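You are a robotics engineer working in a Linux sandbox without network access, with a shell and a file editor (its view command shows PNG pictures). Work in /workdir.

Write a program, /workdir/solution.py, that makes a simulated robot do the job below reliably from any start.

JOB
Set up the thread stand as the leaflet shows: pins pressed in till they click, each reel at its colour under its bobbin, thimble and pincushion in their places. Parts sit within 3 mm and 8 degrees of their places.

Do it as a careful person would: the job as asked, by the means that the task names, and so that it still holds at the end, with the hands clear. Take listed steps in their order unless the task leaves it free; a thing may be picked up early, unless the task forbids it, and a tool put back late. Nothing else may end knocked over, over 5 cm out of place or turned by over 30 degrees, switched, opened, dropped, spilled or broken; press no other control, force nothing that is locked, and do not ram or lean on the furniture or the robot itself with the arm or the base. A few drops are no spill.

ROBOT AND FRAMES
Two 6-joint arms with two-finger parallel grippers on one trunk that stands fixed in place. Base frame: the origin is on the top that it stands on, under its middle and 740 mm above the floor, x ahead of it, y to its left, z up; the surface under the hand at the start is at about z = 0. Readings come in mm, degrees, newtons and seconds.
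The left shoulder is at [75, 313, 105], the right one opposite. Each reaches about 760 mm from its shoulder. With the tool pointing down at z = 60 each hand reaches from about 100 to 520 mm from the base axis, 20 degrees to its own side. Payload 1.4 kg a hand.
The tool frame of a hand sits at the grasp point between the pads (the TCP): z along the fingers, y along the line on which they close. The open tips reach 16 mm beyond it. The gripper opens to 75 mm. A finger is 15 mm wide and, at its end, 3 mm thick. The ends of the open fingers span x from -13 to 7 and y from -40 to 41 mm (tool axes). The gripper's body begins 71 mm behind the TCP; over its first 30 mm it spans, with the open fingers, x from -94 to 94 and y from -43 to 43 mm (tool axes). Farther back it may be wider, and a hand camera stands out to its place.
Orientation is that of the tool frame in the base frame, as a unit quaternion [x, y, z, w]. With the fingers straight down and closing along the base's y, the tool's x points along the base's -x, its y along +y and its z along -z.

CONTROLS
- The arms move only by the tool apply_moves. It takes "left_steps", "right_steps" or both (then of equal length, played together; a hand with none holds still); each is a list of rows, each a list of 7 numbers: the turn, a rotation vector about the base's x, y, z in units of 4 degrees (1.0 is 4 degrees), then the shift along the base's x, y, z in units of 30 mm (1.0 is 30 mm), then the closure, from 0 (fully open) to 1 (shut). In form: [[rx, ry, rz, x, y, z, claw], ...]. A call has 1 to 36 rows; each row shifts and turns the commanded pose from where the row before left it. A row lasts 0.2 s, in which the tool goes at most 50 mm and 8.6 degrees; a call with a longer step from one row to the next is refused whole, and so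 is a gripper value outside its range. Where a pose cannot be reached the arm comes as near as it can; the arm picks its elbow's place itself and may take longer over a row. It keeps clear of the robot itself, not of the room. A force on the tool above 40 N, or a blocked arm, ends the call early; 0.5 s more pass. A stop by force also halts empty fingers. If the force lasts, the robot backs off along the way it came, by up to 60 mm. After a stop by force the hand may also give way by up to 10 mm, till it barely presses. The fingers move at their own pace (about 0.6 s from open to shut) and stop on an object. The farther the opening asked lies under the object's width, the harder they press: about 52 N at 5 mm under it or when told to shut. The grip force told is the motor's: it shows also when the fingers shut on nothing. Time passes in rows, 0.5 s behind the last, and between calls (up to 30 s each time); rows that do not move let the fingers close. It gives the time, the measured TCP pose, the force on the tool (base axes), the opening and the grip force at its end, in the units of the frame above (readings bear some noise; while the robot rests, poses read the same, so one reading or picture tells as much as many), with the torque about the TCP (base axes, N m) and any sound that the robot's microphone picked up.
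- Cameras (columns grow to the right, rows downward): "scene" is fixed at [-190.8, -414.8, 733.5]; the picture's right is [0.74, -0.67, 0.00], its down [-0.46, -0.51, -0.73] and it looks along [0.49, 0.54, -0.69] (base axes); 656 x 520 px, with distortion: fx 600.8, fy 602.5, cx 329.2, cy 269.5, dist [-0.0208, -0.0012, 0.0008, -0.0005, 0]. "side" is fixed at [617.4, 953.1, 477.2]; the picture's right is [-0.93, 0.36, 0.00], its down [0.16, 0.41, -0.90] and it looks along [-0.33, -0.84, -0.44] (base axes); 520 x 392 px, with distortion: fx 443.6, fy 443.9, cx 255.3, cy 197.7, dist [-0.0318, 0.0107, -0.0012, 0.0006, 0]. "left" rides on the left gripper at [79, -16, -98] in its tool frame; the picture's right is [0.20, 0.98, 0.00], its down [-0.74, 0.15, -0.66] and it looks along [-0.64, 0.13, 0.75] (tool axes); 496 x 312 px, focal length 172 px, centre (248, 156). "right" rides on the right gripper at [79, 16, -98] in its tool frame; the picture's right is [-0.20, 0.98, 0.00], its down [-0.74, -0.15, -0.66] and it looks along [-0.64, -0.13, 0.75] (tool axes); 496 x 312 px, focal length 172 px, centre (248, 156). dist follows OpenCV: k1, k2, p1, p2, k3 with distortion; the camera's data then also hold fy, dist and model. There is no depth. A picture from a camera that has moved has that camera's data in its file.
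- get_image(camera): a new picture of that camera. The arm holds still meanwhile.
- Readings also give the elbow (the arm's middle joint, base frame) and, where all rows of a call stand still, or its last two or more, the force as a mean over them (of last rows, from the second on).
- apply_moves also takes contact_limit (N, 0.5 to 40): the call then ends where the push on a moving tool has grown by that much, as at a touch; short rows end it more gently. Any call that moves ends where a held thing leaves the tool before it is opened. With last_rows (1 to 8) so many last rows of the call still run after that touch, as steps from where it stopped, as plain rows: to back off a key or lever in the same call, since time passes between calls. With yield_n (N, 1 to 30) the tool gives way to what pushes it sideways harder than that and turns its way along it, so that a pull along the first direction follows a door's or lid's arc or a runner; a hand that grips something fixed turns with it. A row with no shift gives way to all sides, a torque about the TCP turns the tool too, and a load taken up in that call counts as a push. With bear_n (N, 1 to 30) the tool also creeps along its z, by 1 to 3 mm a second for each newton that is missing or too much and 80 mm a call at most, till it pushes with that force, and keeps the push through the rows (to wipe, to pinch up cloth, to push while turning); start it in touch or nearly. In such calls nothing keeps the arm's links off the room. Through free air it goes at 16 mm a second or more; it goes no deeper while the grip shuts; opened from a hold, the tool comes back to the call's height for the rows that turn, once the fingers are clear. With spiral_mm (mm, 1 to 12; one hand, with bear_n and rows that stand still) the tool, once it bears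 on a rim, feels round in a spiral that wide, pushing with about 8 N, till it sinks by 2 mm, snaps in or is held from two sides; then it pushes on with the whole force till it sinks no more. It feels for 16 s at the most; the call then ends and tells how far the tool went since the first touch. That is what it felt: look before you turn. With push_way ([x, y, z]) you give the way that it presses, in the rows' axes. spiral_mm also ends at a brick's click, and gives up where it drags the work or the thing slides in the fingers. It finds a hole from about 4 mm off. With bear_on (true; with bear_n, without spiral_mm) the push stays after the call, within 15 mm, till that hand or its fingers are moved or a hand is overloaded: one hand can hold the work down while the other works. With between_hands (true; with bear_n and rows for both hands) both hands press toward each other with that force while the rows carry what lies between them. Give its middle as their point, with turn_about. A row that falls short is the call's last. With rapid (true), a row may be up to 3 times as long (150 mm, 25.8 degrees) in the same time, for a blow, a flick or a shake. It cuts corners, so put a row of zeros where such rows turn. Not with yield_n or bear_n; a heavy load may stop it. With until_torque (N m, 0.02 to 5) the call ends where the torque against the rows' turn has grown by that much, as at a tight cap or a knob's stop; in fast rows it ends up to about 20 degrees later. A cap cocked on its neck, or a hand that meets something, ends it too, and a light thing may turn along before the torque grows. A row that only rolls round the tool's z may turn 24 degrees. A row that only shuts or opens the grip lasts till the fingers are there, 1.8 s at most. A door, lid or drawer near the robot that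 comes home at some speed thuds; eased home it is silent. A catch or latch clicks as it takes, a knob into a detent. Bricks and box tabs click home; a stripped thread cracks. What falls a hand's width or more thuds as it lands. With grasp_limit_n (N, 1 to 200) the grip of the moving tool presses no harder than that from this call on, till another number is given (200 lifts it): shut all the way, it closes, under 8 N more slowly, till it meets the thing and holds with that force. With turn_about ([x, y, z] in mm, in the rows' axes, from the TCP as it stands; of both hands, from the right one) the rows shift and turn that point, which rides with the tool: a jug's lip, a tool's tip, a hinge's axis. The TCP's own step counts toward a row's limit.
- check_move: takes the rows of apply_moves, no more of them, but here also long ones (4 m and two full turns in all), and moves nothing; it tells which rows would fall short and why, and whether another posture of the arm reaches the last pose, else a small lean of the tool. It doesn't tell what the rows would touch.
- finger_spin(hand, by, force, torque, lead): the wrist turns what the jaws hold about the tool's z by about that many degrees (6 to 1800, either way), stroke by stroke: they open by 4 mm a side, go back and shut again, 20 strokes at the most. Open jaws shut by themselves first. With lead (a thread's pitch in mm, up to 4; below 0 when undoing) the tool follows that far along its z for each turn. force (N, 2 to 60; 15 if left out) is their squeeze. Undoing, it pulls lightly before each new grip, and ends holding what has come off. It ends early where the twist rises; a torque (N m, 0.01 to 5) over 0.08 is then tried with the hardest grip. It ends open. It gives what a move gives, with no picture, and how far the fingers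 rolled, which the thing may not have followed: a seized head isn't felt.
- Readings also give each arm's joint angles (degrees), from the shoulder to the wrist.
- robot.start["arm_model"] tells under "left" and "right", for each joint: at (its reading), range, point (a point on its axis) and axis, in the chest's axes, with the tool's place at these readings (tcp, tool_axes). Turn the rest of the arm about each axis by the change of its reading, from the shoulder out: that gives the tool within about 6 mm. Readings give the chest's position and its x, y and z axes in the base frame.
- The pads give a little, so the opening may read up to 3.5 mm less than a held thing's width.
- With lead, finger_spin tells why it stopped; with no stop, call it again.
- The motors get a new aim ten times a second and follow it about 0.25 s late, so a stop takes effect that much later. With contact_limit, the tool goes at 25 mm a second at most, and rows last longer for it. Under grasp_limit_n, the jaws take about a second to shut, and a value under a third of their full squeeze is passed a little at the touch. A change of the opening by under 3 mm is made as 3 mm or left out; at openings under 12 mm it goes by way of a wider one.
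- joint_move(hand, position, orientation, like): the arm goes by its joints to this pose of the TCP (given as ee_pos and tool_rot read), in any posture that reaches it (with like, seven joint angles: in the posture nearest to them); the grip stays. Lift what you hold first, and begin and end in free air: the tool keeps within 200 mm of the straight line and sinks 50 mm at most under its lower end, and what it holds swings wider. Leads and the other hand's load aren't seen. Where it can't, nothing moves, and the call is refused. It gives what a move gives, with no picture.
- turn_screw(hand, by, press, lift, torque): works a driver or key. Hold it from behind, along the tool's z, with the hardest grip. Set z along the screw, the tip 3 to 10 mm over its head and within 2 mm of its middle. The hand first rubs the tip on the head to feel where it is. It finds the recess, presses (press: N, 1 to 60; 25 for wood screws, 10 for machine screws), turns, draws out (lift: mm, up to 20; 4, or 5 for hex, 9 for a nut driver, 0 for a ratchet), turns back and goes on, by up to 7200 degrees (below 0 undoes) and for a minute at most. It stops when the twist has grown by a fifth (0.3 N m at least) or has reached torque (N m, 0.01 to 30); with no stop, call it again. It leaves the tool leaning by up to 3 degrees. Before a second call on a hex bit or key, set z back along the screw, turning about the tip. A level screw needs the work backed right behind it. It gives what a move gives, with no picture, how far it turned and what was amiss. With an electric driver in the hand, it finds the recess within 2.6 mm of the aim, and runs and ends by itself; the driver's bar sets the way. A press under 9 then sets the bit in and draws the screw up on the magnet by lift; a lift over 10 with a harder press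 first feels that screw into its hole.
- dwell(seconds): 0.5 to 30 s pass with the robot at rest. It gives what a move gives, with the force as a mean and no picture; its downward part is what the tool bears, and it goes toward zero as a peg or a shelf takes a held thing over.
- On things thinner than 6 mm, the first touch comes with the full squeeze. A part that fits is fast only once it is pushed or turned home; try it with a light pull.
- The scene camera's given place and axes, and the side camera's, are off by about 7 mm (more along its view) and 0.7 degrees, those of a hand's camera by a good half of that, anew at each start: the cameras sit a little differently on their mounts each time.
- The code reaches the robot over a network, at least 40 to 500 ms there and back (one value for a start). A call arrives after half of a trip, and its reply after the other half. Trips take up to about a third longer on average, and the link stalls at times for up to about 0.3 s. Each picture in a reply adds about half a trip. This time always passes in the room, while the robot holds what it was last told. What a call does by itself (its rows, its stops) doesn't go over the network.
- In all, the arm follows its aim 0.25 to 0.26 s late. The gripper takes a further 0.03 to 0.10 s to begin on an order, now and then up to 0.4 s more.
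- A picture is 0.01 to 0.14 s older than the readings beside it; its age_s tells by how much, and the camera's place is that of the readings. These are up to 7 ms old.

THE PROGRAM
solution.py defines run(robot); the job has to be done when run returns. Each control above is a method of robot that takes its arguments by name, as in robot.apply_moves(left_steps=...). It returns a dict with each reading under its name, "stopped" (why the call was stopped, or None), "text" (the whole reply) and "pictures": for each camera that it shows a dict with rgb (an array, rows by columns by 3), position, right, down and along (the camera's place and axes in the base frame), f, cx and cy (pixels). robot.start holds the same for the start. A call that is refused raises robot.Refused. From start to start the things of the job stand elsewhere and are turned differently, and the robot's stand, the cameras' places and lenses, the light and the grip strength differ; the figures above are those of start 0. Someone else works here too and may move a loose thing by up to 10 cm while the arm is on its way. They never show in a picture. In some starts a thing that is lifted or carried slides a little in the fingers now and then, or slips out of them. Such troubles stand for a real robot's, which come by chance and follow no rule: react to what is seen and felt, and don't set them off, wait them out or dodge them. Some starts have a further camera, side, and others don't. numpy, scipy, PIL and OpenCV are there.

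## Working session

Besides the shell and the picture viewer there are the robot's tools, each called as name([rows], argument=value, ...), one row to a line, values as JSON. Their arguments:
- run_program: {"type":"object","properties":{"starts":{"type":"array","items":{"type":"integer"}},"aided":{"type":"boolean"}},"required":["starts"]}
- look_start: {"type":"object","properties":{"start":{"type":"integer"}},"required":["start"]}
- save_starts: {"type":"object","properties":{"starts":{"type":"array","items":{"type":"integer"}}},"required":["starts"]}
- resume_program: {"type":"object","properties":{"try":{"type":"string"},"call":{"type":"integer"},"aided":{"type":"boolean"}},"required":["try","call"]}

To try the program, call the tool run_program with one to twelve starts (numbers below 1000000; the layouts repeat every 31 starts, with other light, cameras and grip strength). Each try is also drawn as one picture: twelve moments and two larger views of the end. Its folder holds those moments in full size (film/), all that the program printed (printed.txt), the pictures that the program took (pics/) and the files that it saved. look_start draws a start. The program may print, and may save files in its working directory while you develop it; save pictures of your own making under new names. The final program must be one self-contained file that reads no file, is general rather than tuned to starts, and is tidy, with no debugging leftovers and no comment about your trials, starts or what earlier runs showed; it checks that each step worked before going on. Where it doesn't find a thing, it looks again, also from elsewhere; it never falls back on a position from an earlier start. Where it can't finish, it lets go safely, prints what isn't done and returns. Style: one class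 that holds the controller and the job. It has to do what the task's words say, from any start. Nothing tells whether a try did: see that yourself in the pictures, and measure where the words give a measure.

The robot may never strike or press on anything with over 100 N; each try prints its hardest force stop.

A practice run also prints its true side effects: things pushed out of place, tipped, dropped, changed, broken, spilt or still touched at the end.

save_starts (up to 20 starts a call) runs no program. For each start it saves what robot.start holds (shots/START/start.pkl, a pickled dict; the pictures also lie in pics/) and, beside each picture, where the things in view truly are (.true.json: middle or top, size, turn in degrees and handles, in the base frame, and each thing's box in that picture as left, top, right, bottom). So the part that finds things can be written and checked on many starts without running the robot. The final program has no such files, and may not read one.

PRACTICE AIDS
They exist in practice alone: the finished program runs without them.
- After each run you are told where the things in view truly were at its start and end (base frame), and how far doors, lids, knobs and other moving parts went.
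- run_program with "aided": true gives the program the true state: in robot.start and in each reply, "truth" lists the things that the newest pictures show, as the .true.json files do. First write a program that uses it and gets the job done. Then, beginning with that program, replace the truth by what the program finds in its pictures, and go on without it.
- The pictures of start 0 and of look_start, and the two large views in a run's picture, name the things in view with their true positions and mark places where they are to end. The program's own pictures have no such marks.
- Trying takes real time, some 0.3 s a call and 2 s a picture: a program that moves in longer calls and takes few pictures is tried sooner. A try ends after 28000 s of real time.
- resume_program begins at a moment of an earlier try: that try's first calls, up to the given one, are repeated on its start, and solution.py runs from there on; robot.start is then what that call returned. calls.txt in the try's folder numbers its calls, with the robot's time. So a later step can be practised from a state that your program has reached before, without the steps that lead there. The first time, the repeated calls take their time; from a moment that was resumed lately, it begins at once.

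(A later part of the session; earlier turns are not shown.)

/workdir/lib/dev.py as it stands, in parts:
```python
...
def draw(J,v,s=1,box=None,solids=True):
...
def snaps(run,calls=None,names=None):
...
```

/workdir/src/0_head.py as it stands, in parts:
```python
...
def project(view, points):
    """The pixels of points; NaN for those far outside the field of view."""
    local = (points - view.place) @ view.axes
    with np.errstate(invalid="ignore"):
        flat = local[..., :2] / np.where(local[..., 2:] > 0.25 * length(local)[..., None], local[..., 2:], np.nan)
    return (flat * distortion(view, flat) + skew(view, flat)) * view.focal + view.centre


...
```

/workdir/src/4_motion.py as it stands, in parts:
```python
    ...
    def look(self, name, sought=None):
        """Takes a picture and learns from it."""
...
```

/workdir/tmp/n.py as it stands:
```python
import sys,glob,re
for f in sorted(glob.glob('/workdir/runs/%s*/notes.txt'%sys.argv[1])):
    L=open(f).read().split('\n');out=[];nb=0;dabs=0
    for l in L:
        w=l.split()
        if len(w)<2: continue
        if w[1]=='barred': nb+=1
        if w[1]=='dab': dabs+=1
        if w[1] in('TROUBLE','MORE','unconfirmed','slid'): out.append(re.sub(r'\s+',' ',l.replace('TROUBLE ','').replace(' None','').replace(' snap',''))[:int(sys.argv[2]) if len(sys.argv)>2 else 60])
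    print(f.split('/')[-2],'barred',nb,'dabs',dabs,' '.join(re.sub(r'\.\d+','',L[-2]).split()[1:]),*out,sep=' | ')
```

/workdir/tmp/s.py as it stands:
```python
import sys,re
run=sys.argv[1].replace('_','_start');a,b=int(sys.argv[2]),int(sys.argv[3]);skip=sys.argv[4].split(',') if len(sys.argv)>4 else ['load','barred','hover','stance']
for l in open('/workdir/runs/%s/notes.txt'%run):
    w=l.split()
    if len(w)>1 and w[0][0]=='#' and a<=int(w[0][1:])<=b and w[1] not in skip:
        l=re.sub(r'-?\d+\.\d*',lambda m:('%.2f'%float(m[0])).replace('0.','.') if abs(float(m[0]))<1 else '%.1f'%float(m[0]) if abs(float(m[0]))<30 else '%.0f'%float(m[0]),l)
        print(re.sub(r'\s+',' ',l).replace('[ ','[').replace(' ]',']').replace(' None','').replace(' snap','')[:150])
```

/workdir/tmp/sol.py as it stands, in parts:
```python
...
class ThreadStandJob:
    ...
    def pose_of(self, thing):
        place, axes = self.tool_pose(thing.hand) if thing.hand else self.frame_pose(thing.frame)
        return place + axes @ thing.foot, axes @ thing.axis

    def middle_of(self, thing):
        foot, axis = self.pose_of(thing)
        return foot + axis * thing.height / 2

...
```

run_program(starts=[253,256,258,259,260,261,262,263,264,265])

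```text
start 253: the program ran to its end; ended at 1347 s after 739 calls; force stops 0; side effects: none; picture: runs/041_start253/film.png
truly, at the start (base frame, mm): thread stand middle [364.0, 127.0, 24.0], turned -43.0 degrees; red cotton reel middle [662.0, 195.0, 21.0], turned -28.0 degrees; red wound bobbin middle [-94.0, 15.0, 6.0], turned 125.0 degrees; yellow cotton reel middle [619.0, 282.0, 21.0], turned -14.0 degrees; yellow wound bobbin middle [28.0, -73.0, 6.0], turned 91.0 degrees; green cotton reel middle [706.0, 316.0, 21.0], turned -19.0 degrees; green wound bobbin middle [136.0, 245.0, 6.0], turned 179.0 degrees; blue cotton reel middle [513.0, 217.0, 21.0], turned -101.0 degrees; blue wound bobbin middle [131.0, -38.0, 6.0], turned -152.0 degrees; purple cotton reel middle [601.0, 221.0, 21.0], turned -63.0 degrees; purple wound bobbin middle [175.0, 114.0, 6.0], turned -143.0 degrees; pink cotton reel middle [650.0, 454.0, 21.0], turned 161.0 degrees; pink wound bobbin middle [141.0, 86.0, 6.0], turned -109.0 degrees; steel thimble middle [468.0, 265.0, 11.0], turned 14.0 degrees; red pincushion middle [467.0, 454.0, 19.0], turned -107.0 degrees; brass reel pin middle [296.0, 0.0, 48.0], turned -143.0 degrees
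truly, at the end (base frame, mm): thread stand middle [364.0, 127.0, 24.0], turned -43.0 degrees; red cotton reel middle [265.0, 176.0, 47.0], turned -66.0 degrees; yellow cotton reel middle [313.0, 131.0, 47.0], turned -51.0 degrees; yellow wound bobbin middle [312.0, 130.0, 74.0], turned 24.0 degrees; green cotton reel middle [360.0, 86.0, 47.0], turned -49.0 degrees; green wound bobbin middle [359.0, 87.0, 74.0], turned 65.0 degrees; blue cotton reel middle [315.0, 230.0, 71.0], turned -110.0 degrees; blue wound bobbin middle [314.0, 230.0, 98.0], turned -85.0 degrees; purple cotton reel middle [363.0, 184.0, 71.0], turned -78.0 degrees; purple wound bobbin middle [362.0, 185.0, 98.0], turned -105.0 degrees; pink cotton reel middle [410.0, 140.0, 71.0], turned 123.0 degrees; pink wound bobbin middle [409.0, 139.0, 98.0], turned -63.0 degrees; steel thimble middle [410.0, 33.0, 35.0], turned -16.0 degrees; red pincushion middle [459.0, 87.0, 57.0], turned -160.0 degrees; brass reel pin middle [264.0, 175.0, 50.0], turned -121.0 degrees; brass reel pin middle [312.0, 130.0, 50.0], turned -110.0 degrees

start 256: the program ran to its end; ended at 1476 s after 723 calls; force stops 0; side effects: none; picture: runs/041_start256/film.png
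truly, at the start (base frame, mm): thread stand middle [332.0, 60.0, 24.0], turned -1.0 degrees; red cotton reel middle [451.0, 357.0, 21.0], turned -176.0 degrees; red wound bobbin middle [60.0, -162.0, 6.0], turned -168.0 degrees; yellow cotton reel middle [386.0, 387.0, 21.0], turned 63.0 degrees; yellow wound bobbin middle [322.0, -319.0, 6.0], turned -84.0 degrees; green cotton reel middle [547.0, 443.0, 21.0], turned -112.0 degrees; green wound bobbin middle [160.0, -42.0, 6.0], turned -10.0 degrees; blue cotton reel middle [256.0, 187.0, 21.0], turned 102.0 degrees; blue wound bobbin middle [146.0, -107.0, 6.0], turned -37.0 degrees; purple cotton reel middle [349.0, 226.0, 21.0], turned 167.0 degrees; purple wound bobbin middle [123.0, -228.0, 6.0], turned -20.0 degrees; pink cotton reel middle [248.0, 430.0, 21.0], turned -105.0 degrees; pink wound bobbin middle [309.0, -64.0, 6.0], turned -153.0 degrees; steel thimble middle [300.0, 250.0, 11.0], turned -121.0 degrees; red pincushion middle [253.0, 363.0, 19.0], turned -92.0 degrees; brass reel pin middle [342.0, -132.0, 48.0], turned -102.0 degrees
truly, at the end (base frame, mm): thread stand middle [332.0, 60.0, 24.0], turned -1.0 degrees; red cotton reel middle [226.0, 28.0, 47.0], turned 118.0 degrees; red wound bobbin middle [226.0, 27.0, 74.0], turned -85.0 degrees; yellow cotton reel middle [292.0, 28.0, 47.0], turned -5.0 degrees; yellow wound bobbin middle [291.0, 27.0, 74.0], turned -5.0 degrees; green cotton reel middle [356.0, 28.0, 47.0], turned -175.0 degrees; green wound bobbin middle [355.0, 28.0, 74.0], turned 20.0 degrees; blue cotton reel middle [228.0, 103.0, 71.0], turned 73.0 degrees; blue wound bobbin middle [226.0, 102.0, 98.0], turned -8.0 degrees; purple cotton reel middle [292.0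, 102.0, 71.0], turned 137.0 degrees; purple wound bobbin middle [292.0, 100.0, 98.0], turned -79.0 degrees; pink cotton reel middle [357.0, 102.0, 71.0], turned 180.0 degrees; pink wound bobbin middle [356.0, 102.0, 98.0], turned -128.0 degrees; steel thimble middle [429.0, 21.0, 35.0], turned -144.0 degrees; red pincushion middle [429.0, 96.0, 57.0], turned -159.0 degrees; brass reel pin middle [226.0, 28.0, 49.0], turned -72.0 degrees

start 258: the program ran to its end; ended at 1324 s after 743 calls; force stops 0; side effects: none; picture: runs/041_start258/film.png
truly, at the start (base frame, mm): thread stand middle [282.0, -131.0, 24.0], turned -39.0 degrees; red cotton reel middle [375.0, 202.0, 21.0], turned -143.0 degrees; red wound bobbin middle [111.0, -444.0, 6.0], turned 133.0 degrees; yellow cotton reel middle [213.0, 132.0, 21.0], turned 180.0 degrees; yellow wound bobbin middle [124.0, -490.0, 6.0], turned 65.0 degrees; green cotton reel middle [366.0, 268.0, 21.0], turned -46.0 degrees; green wound bobbin middle [166.0, -337.0, 6.0], turned -98.0 degrees; blue cotton reel middle [286.0, 109.0, 21.0], turned -60.0 degrees; blue wound bobbin middle [233.0, -391.0, 6.0], turned -100.0 degrees; purple cotton reel middle [438.0, 46.0, 21.0], turned 159.0 degrees; purple wound bobbin middle [186.0, -391.0, 6.0], turned 48.0 degrees; pink cotton reel middle [294.0, 286.0, 21.0], turned 100.0 degrees; pink wound bobbin middle [244.0, -348.0, 6.0], turned -111.0 degrees; steel thimble middle [355.0, 53.0, 11.0], turned 79.0 degrees; red pincushion middle [105.0, 90.0, 19.0], turned -128.0 degrees; brass reel pin middle [378.0, -344.0, 48.0], turned -92.0 degrees
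truly, at the end (base frame, mm): thread stand middle [282.0, -131.0, 24.0], turned -39.0 degrees; red cotton reel middle [179.0, -91.0, 47.0], turned 150.0 degrees; red wound bobbin middle [179.0, -92.0, 74.0], turned -70.0 degrees; yellow cotton reel middle [230.0, -132.0, 47.0], turned 155.0 degrees; yellow wound bobbin middle [230.0, -133.0, 74.0], turned -172.0 degrees; green cotton reel middle [279.0, -173.0, 47.0], turned -128.0 degrees; green wound bobbin middle [279.0, -173.0, 74.0], turned -60.0 degrees; blue cotton reel middle [226.0, -34.0, 71.0], turned -60.0 degrees; blue wound bobbin middle [227.0, -34.0, 98.0], turned 3.0 degrees; purple cotton reel middle [277.0, -75.0, 71.0], turned 122.0 degrees; purple wound bobbin middle [276.0, -75.0, 98.0], turned 153.0 degrees; pink cotton reel middle [327.0, -115.0, 71.0], turned 49.0 degrees; pink wound bobbin middle [327.0, -116.0, 98.0], turned -41.0 degrees; steel thimble middle [334.0, -221.0, 35.0], turned 62.0 degrees; red pincushion middle [380.0, -164.0, 57.0], turned 169.0 degrees; brass reel pin middle [280.0, -173.0, 50.0], turned -44.0 degrees

start 259: the program ran to its end; ended at 1284 s after 667 calls; force stops 0; side effects: none; picture: runs/041_start259/film.png
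truly, at the start (base frame, mm): thread stand middle [340.0, 235.0, 24.0], turned -174.0 degrees; red cotton reel middle [450.0, 562.0, 21.0], turned 126.0 degrees; red wound bobbin middle [223.0, 40.0, 6.0], turned -168.0 degrees; yellow cotton reel middle [158.0, 414.0, 21.0], turned -107.0 degrees; yellow wound bobbin middle [305.0, -162.0, 6.0], turned -137.0 degrees; green cotton reel middle [341.0, 578.0, 21.0], turned 0.0 degrees; green wound bobbin middle [108.0, 164.0, 6.0], turned -128.0 degrees; blue cotton reel middle [366.0, 425.0, 21.0], turned 177.0 degrees; blue wound bobbin middle [166.0, 33.0, 6.0], turned -80.0 degrees; purple cotton reel middle [471.0, 446.0, 21.0], turned -42.0 degrees; purple wound bobbin middle [71.0, 26.0, 6.0], turned -33.0 degrees; pink cotton reel middle [170.0, 655.0, 21.0], turned -116.0 degrees; pink wound bobbin middle [285.0, 14.0, 6.0], turned 69.0 degrees; steel thimble middle [205.0, 488.0, 11.0], turned 138.0 degrees; red pincushion middle [93.0, 439.0, 19.0], turned -125.0 degrees; brass reel pin middle [370.0, 51.0, 48.0], turned -88.0 degrees
truly, at the end (base frame, mm): thread stand middle [340.0, 235.0, 24.0], turned -174.0 degrees; red cotton reel middle [441.0, 281.0, 47.0], turned 149.0 degrees; red wound bobbin middle [439.0, 281.0, 74.0], turned -107.0 degrees; yellow cotton reel middle [375.0, 273.0, 47.0], turned -121.0 degrees; yellow wound bobbin middle [374.0, 273.0, 74.0], turned -84.0 degrees; green cotton reel middle [311.0, 265.0, 47.0], turned 8.0 degrees; green wound bobbin middle [311.0, 265.0, 74.0], turned -99.0 degrees; blue cotton reel middle [449.0, 207.0, 71.0], turned 139.0 degrees; blue wound bobbin middle [448.0, 207.0, 98.0], turned -27.0 degrees; purple cotton reel middle [385.0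, 199.0, 71.0], turned -80.0 degrees; purple wound bobbin middle [384.0, 198.0, 98.0], turned 18.0 degrees; pink cotton reel middle [319.0, 191.0, 71.0], turned 155.0 degrees; pink wound bobbin middle [319.0, 192.0, 98.0], turned 98.0 degrees; steel thimble middle [240.0, 262.0, 35.0], turned 106.0 degrees; red pincushion middle [248.0, 188.0, 57.0], turned 146.0 degrees; brass reel pin middle [440.0, 281.0, 50.0], turned -50.0 degrees

start 260: the program ran to its end; ended at 1257 s after 660 calls; force stops 0; side effects: none; picture: runs/041_start260/film.png
truly, at the start (base frame, mm): thread stand middle [241.0, 7.0, 24.0], turned 86.0 degrees; red cotton reel middle [358.0, 307.0, 21.0], turned -134.0 degrees; red wound bobbin middle [147.0, -335.0, 6.0], turned 12.0 degrees; yellow cotton reel middle [422.0, 251.0, 21.0], turned -74.0 degrees; yellow wound bobbin middle [266.0, -372.0, 6.0], turned -85.0 degrees; green cotton reel middle [440.0, 323.0, 21.0], turned -109.0 degrees; green wound bobbin middle [94.0, -59.0, 6.0], turned -162.0 degrees; blue cotton reel middle [158.0, 200.0, 21.0], turned 105.0 degrees; blue wound bobbin middle [196.0, -201.0, 6.0], turned -86.0 degrees; purple cotton reel middle [379.0, 169.0, 21.0], turned 68.0 degrees; purple wound bobbin middle [250.0, -311.0, 6.0], turned -2.0 degrees; pink cotton reel middle [377.0, 368.0, 21.0], turned -20.0 degrees; pink wound bobbin middle [360.0, -73.0, 6.0], turned 173.0 degrees; steel thimble middle [110.0, 111.0, 11.0], turned -113.0 degrees; red pincushion middle [191.0, 280.0, 19.0], turned -130.0 degrees; brass reel pin middle [355.0, -241.0, 48.0], turned -108.0 degrees
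truly, at the end (base frame, mm): thread stand middle [241.0, 7.0, 24.0], turned 86.0 degrees; red cotton reel middle [268.0, -99.0, 47.0], turned -178.0 degrees; red wound bobbin middle [267.0, -99.0, 74.0], turned 23.0 degrees; yellow cotton reel middle [273.0, -34.0, 47.0], turned -113.0 degrees; yellow wound bobbin middle [273.0, -35.0, 74.0], turned 5.0 degrees; green cotton reel middle [277.0, 30.0, 47.0], turned -154.0 degrees; green wound bobbin middle [276.0, 30.0, 74.0], turned 174.0 degrees; blue cotton reel middle [194.0, -95.0, 71.0], turned 144.0 degrees; blue wound bobbin middle [194.0, -95.0, 98.0], turned -47.0 degrees; purple cotton reel middle [198.0, -30.0, 71.0], turned 25.0 degrees; purple wound bobbin middle [197.0, -30.0, 98.0], turned 74.0 degrees; pink cotton reel middle [203.0, 36.0, 71.0], turned -88.0 degrees; pink wound bobbin middle [202.0, 36.0, 98.0], turned -156.0 degrees; steel thimble middle [286.0, 101.0, 35.0], turned -97.0 degrees; red pincushion middle [211.0, 106.0, 57.0], turned 163.0 degrees; brass reel pin middle [272.0, -35.0, 50.0], turned -55.0 degrees

start 261: the program ran to its end; ended at 1214 s after 679 calls; force stops 0; side effects: none; picture: runs/041_start261/film.png
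truly, at the start (base frame, mm): thread stand middle [276.0, 126.0, 24.0], turned 82.0 degrees; red cotton reel middle [369.0, 416.0, 21.0], turned -74.0 degrees; red wound bobbin middle [93.0, -127.0, 6.0], turned -11.0 degrees; yellow cotton reel middle [347.0, 365.0, 21.0], turned -168.0 degrees; yellow wound bobbin middle [144.0, -224.0, 6.0], turned -159.0 degrees; green cotton reel middle [456.0, 503.0, 21.0], turned 169.0 degrees; green wound bobbin middle [101.0, 38.0, 6.0], turned -56.0 degrees; blue cotton reel middle [146.0, 271.0, 21.0], turned 93.0 degrees; blue wound bobbin middle [249.0, -130.0, 6.0], turned -111.0 degrees; purple cotton reel middle [455.0, 294.0, 21.0], turned -13.0 degrees; purple wound bobbin middle [87.0, -14.0, 6.0], turned 29.0 degrees; pink cotton reel middle [381.0, 496.0, 21.0], turned -174.0 degrees; pink wound bobbin middle [249.0, -75.0, 6.0], turned -112.0 degrees; steel thimble middle [274.0, 374.0, 11.0], turned -141.0 degrees; red pincushion middle [167.0, 431.0, 19.0], turned -99.0 degrees; brass reel pin middle [348.0, -77.0, 48.0], turned -80.0 degrees
truly, at the end (base frame, mm): thread stand middle [276.0, 126.0, 24.0], turned 82.0 degrees; red cotton reel middle [294.0, 18.0, 47.0], turned -142.0 degrees; red wound bobbin middle [294.0, 18.0, 74.0], turned 27.0 degrees; yellow cotton reel middle [304.0, 82.0, 47.0], turned 133.0 degrees; yellow wound bobbin middle [304.0, 82.0, 74.0], turned 134.0 degrees; green cotton reel middle [312.0, 145.0, 47.0], turned 112.0 degrees; green wound bobbin middle [313.0, 146.0, 74.0], turned -102.0 degrees; blue cotton reel middle [221.0, 28.0, 71.0], turned -80.0 degrees; blue wound bobbin middle [221.0, 27.0, 98.0], turned -90.0 degrees; purple cotton reel middle [230.0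, 92.0, 71.0], turned -65.0 degrees; purple wound bobbin middle [230.0, 92.0, 98.0], turned -33.0 degrees; pink cotton reel middle [240.0, 157.0, 71.0], turned 117.0 degrees; pink wound bobbin middle [239.0, 156.0, 98.0], turned -90.0 degrees; steel thimble middle [327.0, 218.0, 35.0], turned -179.0 degrees; red pincushion middle [253.0, 227.0, 57.0], turned 163.0 degrees; brass reel pin middle [294.0, 17.0, 50.0], turned -80.0 degrees

start 262: the program ran to its end; ended at 1734 s after 961 calls; force stops 0; side effects: none; picture: runs/041_start262/film.png
truly, at the start (base frame, mm): thread stand middle [256.0, 100.0, 24.0], turned 7.0 degrees; red cotton reel middle [377.0, 327.0, 21.0], turned -158.0 degrees; red wound bobbin middle [329.0, -321.0, 6.0], turned -23.0 degrees; yellow cotton reel middle [264.0, 386.0, 21.0], turned -35.0 degrees; yellow wound bobbin middle [209.0, -186.0, 6.0], turned 156.0 degrees; green cotton reel middle [486.0, 417.0, 21.0], turned 158.0 degrees; green wound bobbin middle [203.0, -38.0, 6.0], turned -12.0 degrees; blue cotton reel middle [410.0, 233.0, 21.0], turned -41.0 degrees; blue wound bobbin middle [328.0, -32.0, 6.0], turned -133.0 degrees; purple cotton reel middle [345.0, 278.0, 21.0], turned 91.0 degrees; purple wound bobbin middle [80.0, -52.0, 6.0], turned 168.0 degrees; pink cotton reel middle [292.0, 321.0, 21.0], turned -36.0 degrees; pink wound bobbin middle [265.0, -104.0, 6.0], turned 74.0 degrees; steel thimble middle [144.0, 271.0, 11.0], turned -53.0 degrees; red pincushion middle [203.0, 367.0, 19.0], turned -92.0 degrees; brass reel pin middle [400.0, -123.0, 48.0], turned -114.0 degrees
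truly, at the end (base frame, mm): thread stand middle [256.0, 100.0, 24.0], turned 7.0 degrees; red cotton reel middle [157.0, 55.0, 47.0], turned 126.0 degrees; red wound bobbin middle [157.0, 55.0, 74.0], turned 51.0 degrees; yellow cotton reel middle [221.0, 62.0, 47.0], turned -117.0 degrees; yellow wound bobbin middle [220.0, 62.0, 74.0], turned -149.0 degrees; green cotton reel middle [285.0, 71.0, 47.0], turned 97.0 degrees; green wound bobbin middle [284.0, 71.0, 74.0], turned 4.0 degrees; blue cotton reel middle [147.0, 128.0, 71.0], turned -102.0 degrees; blue wound bobbin middle [147.0, 127.0, 98.0], turned -148.0 degrees; purple cotton reel middle [211.0, 136.0, 71.0], turned 54.0 degrees; purple wound bobbin middle [210.0, 136.0, 98.0], turned -160.0 degrees; pink cotton reel middle [276.0, 144.0, 71.0], turned -81.0 degrees; pink wound bobbin middle [276.0, 144.0, 98.0], turned 106.0 degrees; steel thimble middle [357.0, 75.0, 35.0], turned 179.0 degrees; red pincushion middle [347.0, 148.0, 57.0], turned -175.0 degrees; brass reel pin middle [156.0, 54.0, 50.0], turned -65.0 degrees
Not done: blue bobbin: no hand can take it

start 263: the program ran to its end; ended at 1267 s after 730 calls; force stops 0; side effects: none; picture: runs/041_start263/film.png
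truly, at the start (base frame, mm): thread stand middle [224.0, 28.0, 24.0], turned -12.0 degrees; red cotton reel middle [542.0, 229.0, 21.0], turned 104.0 degrees; red wound bobbin middle [154.0, -328.0, 6.0], turned 9.0 degrees; yellow cotton reel middle [257.0, 281.0, 21.0], turned -96.0 degrees; yellow wound bobbin middle [269.0, -330.0, 6.0], turned 87.0 degrees; green cotton reel middle [371.0, 320.0, 21.0], turned 6.0 degrees; green wound bobbin middle [248.0, -218.0, 6.0], turned 150.0 degrees; blue cotton reel middle [419.0, 130.0, 21.0], turned 149.0 degrees; blue wound bobbin middle [329.0, -186.0, 6.0], turned 123.0 degrees; purple cotton reel middle [345.0, 196.0, 21.0], turned 60.0 degrees; purple wound bobbin middle [306.0, -289.0, 6.0], turned -128.0 degrees; pink cotton reel middle [434.0, 298.0, 21.0], turned -5.0 degrees; pink wound bobbin middle [203.0, -126.0, 6.0], turned 78.0 degrees; steel thimble middle [296.0, 231.0, 11.0], turned -58.0 degrees; red pincushion middle [195.0, 323.0, 19.0], turned -64.0 degrees; brass reel pin middle [384.0, -234.0, 48.0], turned -80.0 degrees
truly, at the end (base frame, mm): thread stand middle [224.0, 28.0, 24.0], turned -12.0 degrees; red cotton reel middle [114.0, 17.0, 47.0], turned 37.0 degrees; red wound bobbin middle [114.0, 17.0, 74.0], turned 63.0 degrees; yellow cotton reel middle [178.0, 3.0, 47.0], turned -164.0 degrees; yellow wound bobbin middle [177.0, 2.0, 74.0], turned 171.0 degrees; green cotton reel middle [242.0, -10.0, 47.0], turned -55.0 degrees; green wound bobbin middle [241.0, -11.0, 74.0], turned -164.0 degrees; blue cotton reel middle [130.0, 89.0, 71.0], turned 103.0 degrees; blue wound bobbin middle [129.0, 89.0, 98.0], turned -173.0 degrees; purple cotton reel middle [193.0, 76.0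, 71.0], turned 22.0 degrees; purple wound bobbin middle [193.0, 75.0, 98.0], turned -54.0 degrees; pink cotton reel middle [256.0, 63.0, 71.0], turned -57.0 degrees; pink wound bobbin middle [256.0, 62.0, 98.0], turned 91.0 degrees; steel thimble middle [311.0, -30.0, 35.0], turned -98.0 degrees; red pincushion middle [325.0, 44.0, 57.0], turned -147.0 degrees; brass reel pin middle [114.0, 17.0, 50.0], turned -15.0 degrees

start 264: the program ran to its end; ended at 1365 s after 731 calls; force stops 0; side effects: none; picture: runs/041_start264/film.png
truly, at the start (base frame, mm): thread stand middle [315.0, -5.0, 24.0], turned 177.0 degrees; red cotton reel middle [330.0, 169.0, 21.0], turned -118.0 degrees; red wound bobbin middle [324.0, -263.0, 6.0], turned -163.0 degrees; yellow cotton reel middle [250.0, 287.0, 21.0], turned -115.0 degrees; yellow wound bobbin middle [233.0, -335.0, 6.0], turned 99.0 degrees; green cotton reel middle [484.0, 326.0, 21.0], turned 79.0 degrees; green wound bobbin middle [190.0, -318.0, 6.0], turned 33.0 degrees; blue cotton reel middle [252.0, 165.0, 21.0], turned 28.0 degrees; blue wound bobbin middle [340.0, -195.0, 6.0], turned 141.0 degrees; purple cotton reel middle [346.0, 292.0, 21.0], turned 118.0 degrees; purple wound bobbin middle [212.0, -173.0, 6.0], turned 45.0 degrees; pink cotton reel middle [125.0, 395.0, 21.0], turned -176.0 degrees; pink wound bobbin middle [163.0, -147.0, 6.0], turned -14.0 degrees; steel thimble middle [58.0, 123.0, 11.0], turned -122.0 degrees; red pincushion middle [160.0, 289.0, 19.0], turned -60.0 degrees; brass reel pin middle [404.0, -214.0, 48.0], turned -95.0 degrees
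truly, at the end (base frame, mm): thread stand middle [315.0, -5.0, 24.0], turned 177.0 degrees; red cotton reel middle [422.0, 23.0, 47.0], turned -154.0 degrees; red wound bobbin middle [422.0, 22.0, 74.0], turned -127.0 degrees; yellow cotton reel middle [356.0, 27.0, 47.0], turned 141.0 degrees; yellow wound bobbin middle [356.0, 26.0, 74.0], turned 175.0 degrees; green cotton reel middle [292.0, 30.0, 47.0], turned -19.0 degrees; green wound bobbin middle [291.0, 29.0, 74.0], turned 123.0 degrees; blue cotton reel middle [418.0, -50.0, 71.0], turned 1.0 degrees; blue wound bobbin middle [417.0, -51.0, 98.0], turned 156.0 degrees; purple cotton reel middle [353.0, -47.0, 71.0], turned 65.0 degrees; purple wound bobbin middle [352.0, -47.0, 98.0], turned 51.0 degrees; pink cotton reel middle [287.0, -43.0, 71.0], turned 24.0 degrees; pink wound bobbin middle [288.0, -43.0, 98.0], turned 1.0 degrees; steel thimble middle [221.0, 38.0, 35.0], turned -123.0 degrees; red pincushion middle [217.0, -36.0, 57.0], turned 149.0 degrees; brass reel pin middle [422.0, 23.0, 50.0], turned -64.0 degrees

start 265: the program ran to its end; ended at 1194 s after 773 calls; force stops 0; side effects: none; picture: runs/041_start265/film.png
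truly, at the start (base frame, mm): thread stand middle [258.0, -180.0, 24.0], turned 91.0 degrees; red cotton reel middle [441.0, 141.0, 21.0], turned -3.0 degrees; red wound bobbin middle [102.0, -631.0, 6.0], turned -58.0 degrees; yellow cotton reel middle [348.0, 64.0, 21.0], turned -86.0 degrees; yellow wound bobbin middle [282.0, -598.0, 6.0], turned -42.0 degrees; green cotton reel middle [513.0, 179.0, 21.0], turned 30.0 degrees; green wound bobbin middle [108.0, -365.0, 6.0], turned 134.0 degrees; blue cotton reel middle [256.0, 0.0, 21.0], turned 5.0 degrees; blue wound bobbin middle [150.0, -422.0, 6.0], turned -61.0 degrees; purple cotton reel middle [459.0, -148.0, 21.0], turned -161.0 degrees; purple wound bobbin middle [196.0, -430.0, 6.0], turned 67.0 degrees; pink cotton reel middle [227.0, 135.0, 21.0], turned 167.0 degrees; pink wound bobbin middle [274.0, -391.0, 6.0], turned 80.0 degrees; steel thimble middle [98.0, -101.0, 11.0], turned 154.0 degrees; red pincushion middle [115.0, 82.0, 19.0], turned -78.0 degrees; brass reel pin middle [384.0, -333.0, 48.0], turned -96.0 degrees
truly, at the end (base frame, mm): thread stand middle [258.0, -180.0, 24.0], turned 91.0 degrees; red cotton reel middle [294.0, -285.0, 47.0], turned -46.0 degrees; red wound bobbin middle [293.0, -285.0, 74.0], turned 24.0 degrees; yellow cotton reel middle [293.0, -219.0, 47.0], turned -124.0 degrees; yellow wound bobbin middle [293.0, -219.0, 74.0], turned 26.0 degrees; green cotton reel middle [292.0, -154.0, 47.0], turned -8.0 degrees; green wound bobbin middle [292.0, -154.0, 74.0], turned -27.0 degrees; blue cotton reel middle [220.0, -285.0, 71.0], turned -53.0 degrees; blue wound bobbin middle [219.0, -285.0, 98.0], turned 18.0 degrees; purple cotton reel middle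 [219.0, -221.0, 71.0], turned -169.0 degrees; purple wound bobbin middle [219.0, -221.0, 98.0], turned 139.0 degrees; pink cotton reel middle [218.0, -155.0, 71.0], turned 128.0 degrees; pink wound bobbin middle [217.0, -156.0, 98.0], turned 140.0 degrees; steel thimble middle [295.0, -82.0, 35.0], turned 132.0 degrees; red pincushion middle [219.0, -84.0, 57.0], turned -108.0 degrees; brass reel pin middle [294.0, -284.0, 50.0], turned -88.0 degrees
```

```bash
cd /workdir && python tmp/n.py 041 200 | cut -c1-700; grep -n "blue bobbin" runs/041_start262/notes.txt | cut -c1-170 | head -30; grep -n "red bobbin" runs/041_start253/notes.txt | cut -c1-170
```

```text
041_start253 | barred | 2 | dabs | 21 | real 1650 cpu 782 MB 207
041_start256 | barred | 4 | dabs | 21 | real 953 cpu 122 MB 216 | #512 it has been moved
041_start258 | barred | 0 | dabs | 23 | real 895 cpu 117 MB 290 | #555 it left the fingers stopped in row 17 (right hand): the held thing left the tool; the commanded pose is now the measured onethud
041_start259 | barred | 2 | dabs | 20 | real 826 cpu 102 MB 220 | #469 slid [ 7.66 0. 21.53] [-0.43 -0. -0.9 ] [ 5.34 0.32 20.44] [-0.41 0. -0.91] 0.37720576 0.86419874
041_start260 | barred | 2 | dabs | 20 | real 860 cpu 112 MB 218 | #610 slid [ 1.01 0. 21.29] [-0.18 -0. -0.98] [ 0.85 -0.44 19.44] [-0.27 0.03 -0.96] 0.5871738 0.8404566
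041_start261 | barred | 2 | dabs | 20 | real 870 cpu 125 MB 215
041_start262 | barred | 1 | dabs | 22 | real 1142 cpu 236 MB 441 | #674 it is not where it was seen | #744 it is not to be seen | #813 it is not to be seen | #897 no hand can take it | #900 no hand can take it | #903 no hand can take it | #906 no hand can take it | #909 no hand can take it | #926 no hand can take it | #934 no hand can take it | #937 no hand can take it | #940 no hand can take it | #943 no hand can take it | #946 no hand can take it | #949 no hand can take it | #952 no hand can take it
041_start263 | barred | 0 | dabs | 21 | real 839 cpu 104 MB 214 | #687 slid [ 0.04 0.03 22.38] [-0.22 -0.01 -0.97] [-0.43 0.38 23.87] [-0.25 -0.01 -0.97] 0.5698466 0.8137246
041_start264 | barred | 2 | dabs | 21 | real 920 cpu 108 MB 216 | #391 slid [10.18 -0.12 35.04] [-0.37 0.01 -0.93] [ 8.7 -0.43 38.25] [-0.33 0. -0.94] 0.58332944 0.8617483 | #485 slid [ 6.35 0. 19.89] [-0.35 -0. -0.94] [ 3. 0.05 18.96] [-0.32 -0.01 -0.95] 0.3531805 0.717306
041_start265 | barred | 1 | dabs | 20 | real 824 cpu 115 MB 222 | #473 slid [10.95 -0.23 31.9 ] [-0.43 0. -0.9 ] [11.3 -0.22 31.05] [-0.42 0. -0.91] 0.34889498 0.8662802
251:#538 plan blue bobbin 0.00 left [ 0.11 -0.14 -0.98] [0. 0. 1.] 37 [328.04 -33.43   0.  ] [0. 0. 1.]
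265:#563 placed blue bobbin True 0
266:#563 confirm blue bobbin False [ 0.74 -0.7   0.  ] 1.03
331:#666 confirm blue bobbin False [-10.99   6.09   0.  ] 0.91
336:#669 plan blue bobbin 0.02 left [ 0.11 -0.14 -0.98] [0. 0. 1.] 37 [134.98 131.84  91.5 ] [0. 0. 1.]
340:#687 track blue bobbin [ 393.43 -162.51   29.74] 4 0 [ 392.73 -162.09   30.04] [-0.72  0.69  0.  ]
342:#687 track blue bobbin [ 393.04 -125.6    29.92] 4 1.1531178 [ 409.86 -121.37   13.78] [-0. -0. -1.]
344:#687 track blue bobbin [ 403.22 -215.07   22.56] 4 0 [ 394.22 -206.86   26.46] [0.64 0.77 0.  ]
346:#687 track blue bobbin [ 389.05 -207.99   30.7 ] 4 0 [ 363.31 -215.99   27.62] [-0.31 -0.95 -0.  ]
348:#687 track blue bobbin [ 393.42 -161.9    28.38] 4 0 [ 388.83 -165.78   28.74] [ 0.23 -0.97  0.  ]
350:#687 track blue bobbin [ 392.44 -126.52   29.52] 4 2.0853958 [ 402.53 -116.9    18.93] [ 0.  0. -1.]
352:#687 track blue bobbin [ 421.01 -244.35    2.69] 4 0 [ 413.48 -224.92    0.03] [0.9  0.43 0.  ]
354:#687 track blue bobbin [ 435.56 -143.94    0.  ] 4 1.1564472 [ 427.89 -139.75   -0.54] [ 0.41 -0.91 -0.04]
356:#744 track blue bobbin [ 395.9  -156.8    30.74] 4 0 [ 394.25 -160.43   27.6 ] [ 0.8  -0.61 -0.  ]
358:#744 track blue bobbin [ 393.07 -206.72   27.25] 4 0 [ 392.67 -206.48   25.7 ] [-0.56  0.83 -0.  ]
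360:#744 track blue bobbin [ 396.78 -157.37   30.65] 4 0 [ 394.94 -161.21   27.57] [ 0.83 -0.56 -0.  ]
362:#744 track blue bobbin [ 396.68 -158.97   28.76] 4 0 [ 398.24 -156.75   27.6 ] [-0.98 -0.21 -0.  ]
364:#744 track blue bobbin [ 393.38 -161.6    27.81] 4 0 [ 393.03 -160.66   27.75] [ 0.92 -0.4  -0.  ]
366:#744 track blue bobbin [ 401.88 -155.33   27.6 ] 4 0 [ 405.5  -153.86   27.5 ] [ 0.58 -0.82  0.  ]
368:#744 track blue bobbin [ 413.32 -228.6     0.07] 4 0 [ 395.15 -212.49   25.04] [ 1.  -0.1 -0. ]
370:#744 track blue bobbin [ 397.45 -157.44   31.85] 4 0 [ 394.67 -156.54   30.6 ] [ 0.78 -0.62 -0.  ]
373:#756 track blue bobbin [ 394.4  -167.92   22.95] 4 0 [ 386.27 -170.97   28.7 ] [ 0.06 -1.    0.  ]
375:#756 track blue bobbin [ 395.2  -136.03   28.52] 4 0 [ 393.3  -136.1    28.16] [0.73 0.68 0.  ]
377:#756 track blue bobbin [ 402.79 -210.36   22.58] 4 0 [ 396.21 -211.16   26.4 ] [-0.97 -0.25 -0.  ]
379:#756 track blue bobbin [ 375.67 -165.45   30.86] 4 0 [ 377.01 -164.31   31.46] [0.83 0.56 0.  ]
381:#756 track blue bobbin [ 393.51 -136.98   30.31] 4 1.1150005 [ 397.21 -128.67   17.67] [ 0.63  0.77 -0.04]
383:#756 track blue bobbin [ 440.1  -147.37   -0.  ] 4 2.0233126 [ 406.28 -114.5    19.03] [ 0.71 -0.7  -0.03]
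385:#756 track blue bobbin [ 423.6  -147.43   23.17] 4 0 [ 392.5  -168.07   27.61] [-0.17 -0.99 -0.  ]
387:#756 track blue bobbin [ 395.35 -166.98   23.41] 4 0 [ 386.22 -165.98   22.07] [-0.98 -0.15  0.1 ]
389:#813 track blue bobbin [ 392.76 -160.98   28.06] 4 0 [ 391.81 -162.75   27.68] [ 0.69 -0.73  0.  ]
192:#471 plan red bobbin 36.07 left [-0.   -0.77 -0.64] [0.  0.6 1. ] 35 [-95.93  14.73   0.  ] [0. 0. 1.]
202:#502 placed red bobbin True 0
203:#506 plan red bobbin 0.12 left [ 0.09 -0.01 -1.  ] [0. 0. 1.] 37 [357.02 368.94   0.  ] [0. 0. 1.]
217:#528 placed red bobbin True 0
218:#528 confirm red bobbin False [ 0.68 -0.67  0.  ] 1.35
338:#736 confirm red bobbin False [ 0.28 -0.45  0.  ] 1.14
```

View /workdir/runs/041_start253/film.png

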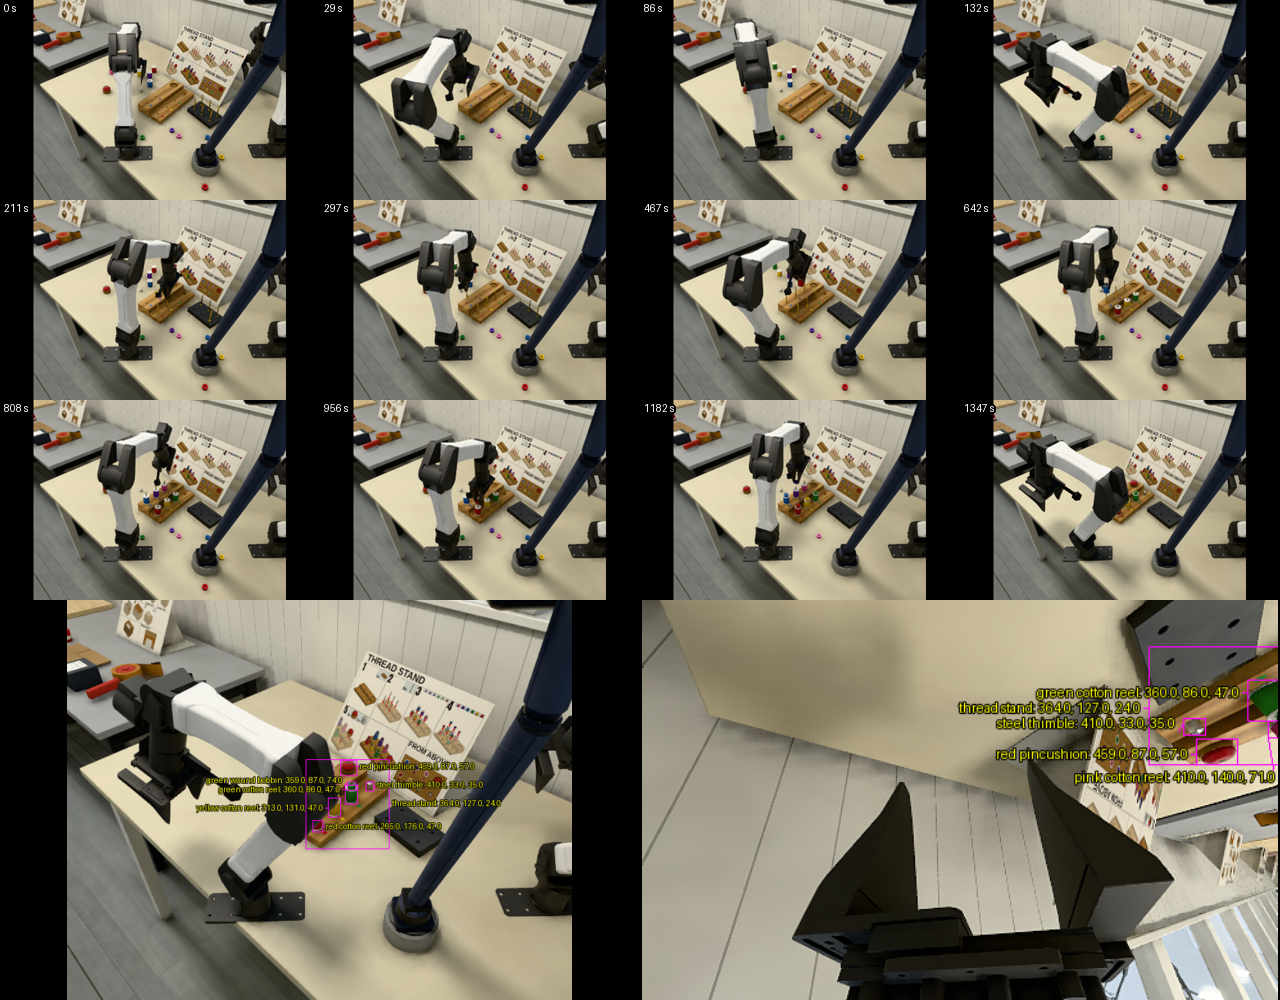

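```bash
cd /workdir && python tmp/s.py 041_262 655 676 barred,load | head -30; grep get_image runs/041_start262/calls.txt | awk '$1>655 && $1<690' | cut -c1-70 | xargs;  grep -n "confirm\|track" runs/041_start262/notes.txt | tail -22 | cut -c1-150
```

```text
#658 hover [.00 .00 .00] [.31 -.10 14.2] [-.23 .03 57] 5 
#659 dab [.45 -1.1 3.1] [-.20, .00, -.30] 
#660 down [.28 -1.4 -1.3] [-.80, 1.1, .30] 
#660 seated [.28 -1.4 -1.3] [-.85 .49 -.17] 7.5 
#663 placed the pincushion True 0 
#663 confirm the pincushion False [-.72 -1.2 .00] 1.4 
#666 confirm red bobbin False [1.1 .34 .00] 1.0 
#666 confirm yellow bobbin False [.38 -.21 .00] 1.1 
#666 confirm green bobbin False [-.33 .12 .00] 1.2 
#666 confirm blue bobbin False [-11.0 6.1 .00] .91 
#666 confirm purple bobbin False [.22 .71 .00] .96 
#666 confirm pink bobbin False [.64 .43 .00] 1.1 
#666 confirm the thimble False [-.09 -.56 .00] 1.5 
#666 confirm the pincushion False [-.75 -.57 .00] 1.4 
#669 plan blue bobbin .02 left [.11 -.14 -.98] [.00 .00 1.0] 37 [135 132 92] [.00 .00 1.0] 
#674 take 15.5 2 [.83 -.57 -.09] 
#674 TROUBLE it is not where it was seen 
658 1040.5 s get_image 663 1046.5 s get_image 666 1052.6 s get_image 670 1060.7 s get_image 674 1065.3 s get_image 679 1072.2 s get_image 682 1077.8 s get_image 685 1086.0 s get_image 686 1086.7 s get_image 687 1087.1 s get_image
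424:#882 track blue bobbin [ 406.03 -227.21   15.36] 4 0 [ 413.92 -223.89    1.24] [-0.54  0.84 -0.  ]
426:#882 track blue bobbin [ 391.56 -163.67   30.91] 4 0 [ 391.15 -165.47   30.75] [-1.  0.  0.]
428:#882 track blue bobbin [ 389.41 -165.47   28.7 ] 4 0 [ 393.25 -164.01   27.62] [0.85 0.53 0.  ]
430:#882 track blue bobbin [ 400.81 -157.73   22.76] 4 2.9870646 [ 399.06 -114.05   19.29] [ 0.92 -0.4   0.03]
432:#882 track blue bobbin [ 407.18 -151.85   22.43] 4 0 [ 391.77 -164.3    28.16] [0.54 0.84 0.  ]
434:#882 track blue bobbin [ 393.93 -160.14   27.93] 4 0 [ 393.74 -161.44   27.72] [-0.9   0.43  0.  ]
436:#882 track blue bobbin [ 392.57 -165.34   28.51] 4 0 [ 389.53 -166.11   30.62] [0.99 0.16 0.  ]
438:#894 track blue bobbin [ 391.87 -140.68   27.92] 4 0 [ 394.67 -142.94   27.8 ] [-0.81  0.58  0.  ]
440:#894 track blue bobbin [ 397.88 -128.27   32.65] 3 0 [ 392.62 -140.62   28.52] [0.95 0.32 0.  ]
442:#894 track blue bobbin [ 411.3  -144.32   31.93] 3 0 [ 407.62 -149.66   30.93] [0.52 0.85 0.  ]
444:#894 track blue bobbin [ 405.51 -148.24   32.03] 3 0 [ 395.11 -152.86   28.68] [0.87 0.49 0.  ]
446:#894 track blue bobbin [ 394.02 -253.04    3.23] 2 0 [ 392.89 -254.55    8.13] [ 0.38 -0.93 -0.01]
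448:#894 track blue bobbin [ 397.07 -167.34   32.76] 3 0 [ 392.19 -165.36   31.9 ] [-0.88  0.48  0.  ]
450:#894 track blue bobbin [ 394.24 -153.06   28.13] 4 0 [ 396.29 -153.22   28.21] [0.95 0.3  0.  ]
452:#894 track blue bobbin [ 395.44 -145.13   29.78] 4 0 [ 397.42 -149.54   28.19] [ 0.26 -0.96  0.  ]
466:#958 confirm red bobbin False [1.05 0.78 0.  ] 1.16
467:#958 confirm yellow bobbin False [ 0.32 -0.04  0.  ] 1.18
468:#958 confirm green bobbin False [-0.19  0.01  0.  ] 1.32
469:#958 confirm purple bobbin False [0.35 0.88 0.  ] 0.99
470:#958 confirm pink bobbin False [0.82 0.41 0.  ] 1.20
471:#958 confirm the thimble False [-0.53 -1.09  0.  ] 1.63
472:#958 confirm the pincushion False [-0.6  -0.69  0.  ] 1.53
```

```bash
cd /workdir && cat > tmp/c1.py <<'E'
import sys;sys.path[:0]=['/workdir/lib']
from dev import *
ims=[]
for J,name,pic in snaps('041_262',[666,670,674,679]):
    t=[t for t in J.parts if t.name=='blue bobbin'][0];J.note=lambda *w:0;m0=J.measure
    def m(view,th,*k):
        x=m0(view,th,*k)
        if th is t: print(J.n,'q%.2f v%.2f s%s'%(x[0].quality,x[0].visible,x[1] and '%.2f'%x[1].support),'reach',k[2].round(1),x[0].foot.round(1),x[1] and x[1].foot.round(1),x[1] and x[1].amounts.round(1))
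        return x
    J.measure=m;v=J.look(name,t if J.n in(670,674) else None)
    c=np.clip(np.nan_to_num(project(v,J.middle_of(t))),[60,50],v.size-[60,50]).astype(int)
    box=(c[0]-60,c[1]-50,c[0]+60,c[1]+50)
    im=draw(J,v,4,box,False);raw=cv2.resize(pic['rgb'][box[1]:box[3],box[0]:box[2]],None,fx=4,fy=4,interpolation=cv2.INTER_CUBIC)
    ims.append(np.concatenate([im,raw]));print(J.n,name,J.pose_of(t)[0].round(1),t.misses)
cv2.imwrite('tmp/a.png',np.concatenate(ims,1)[...,::-1])
E
python tmp/c1.py; sed -n 452,465p runs/041_start262/notes.txt | cut -c1-150
```

```text
666 q0.73 v1.00 s0.53 reach 25.9 [138.2 129.8  83.5] [137.  130.4  86.2] [-0.2 -0.1 -0.3 -0.7  0.4]
666 left [135.  131.8  91.5] 0
670 q0.47 v1.00 s0.47 reach 6.7 [134.2 137.3  86.2] [123.8 146.  106.5] [-0.1 -0.  -2.4  0.2 -0.1]
670 left [135.  131.9  91.5] 1
674 q0.35 v1.00 sNone reach 6.9 [131.7 133.6  87. ] None None
674 left [135.2 132.   91.5] 2
679 left [135.2 132.    0. ] 0
#894 track blue bobbin [ 395.44 -145.13   29.78] 4 0 [ 397.42 -149.54   28.19] [ 0.26 -0.96  0.  ]
#897 TROUBLE no hand can take it None snap
#900 TROUBLE no hand can take it None snap
#903 TROUBLE no hand can take it None snap
#906 TROUBLE no hand can take it None snap
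#909 TROUBLE no hand can take it None snap
#926 TROUBLE no hand can take it None snap
#934 TROUBLE no hand can take it None snap
#937 TROUBLE no hand can take it None snap
#940 TROUBLE no hand can take it None snap
#943 TROUBLE no hand can take it None snap
#946 TROUBLE no hand can take it None snap
#949 TROUBLE no hand can take it None snap
#952 TROUBLE no hand can take it None snap
```

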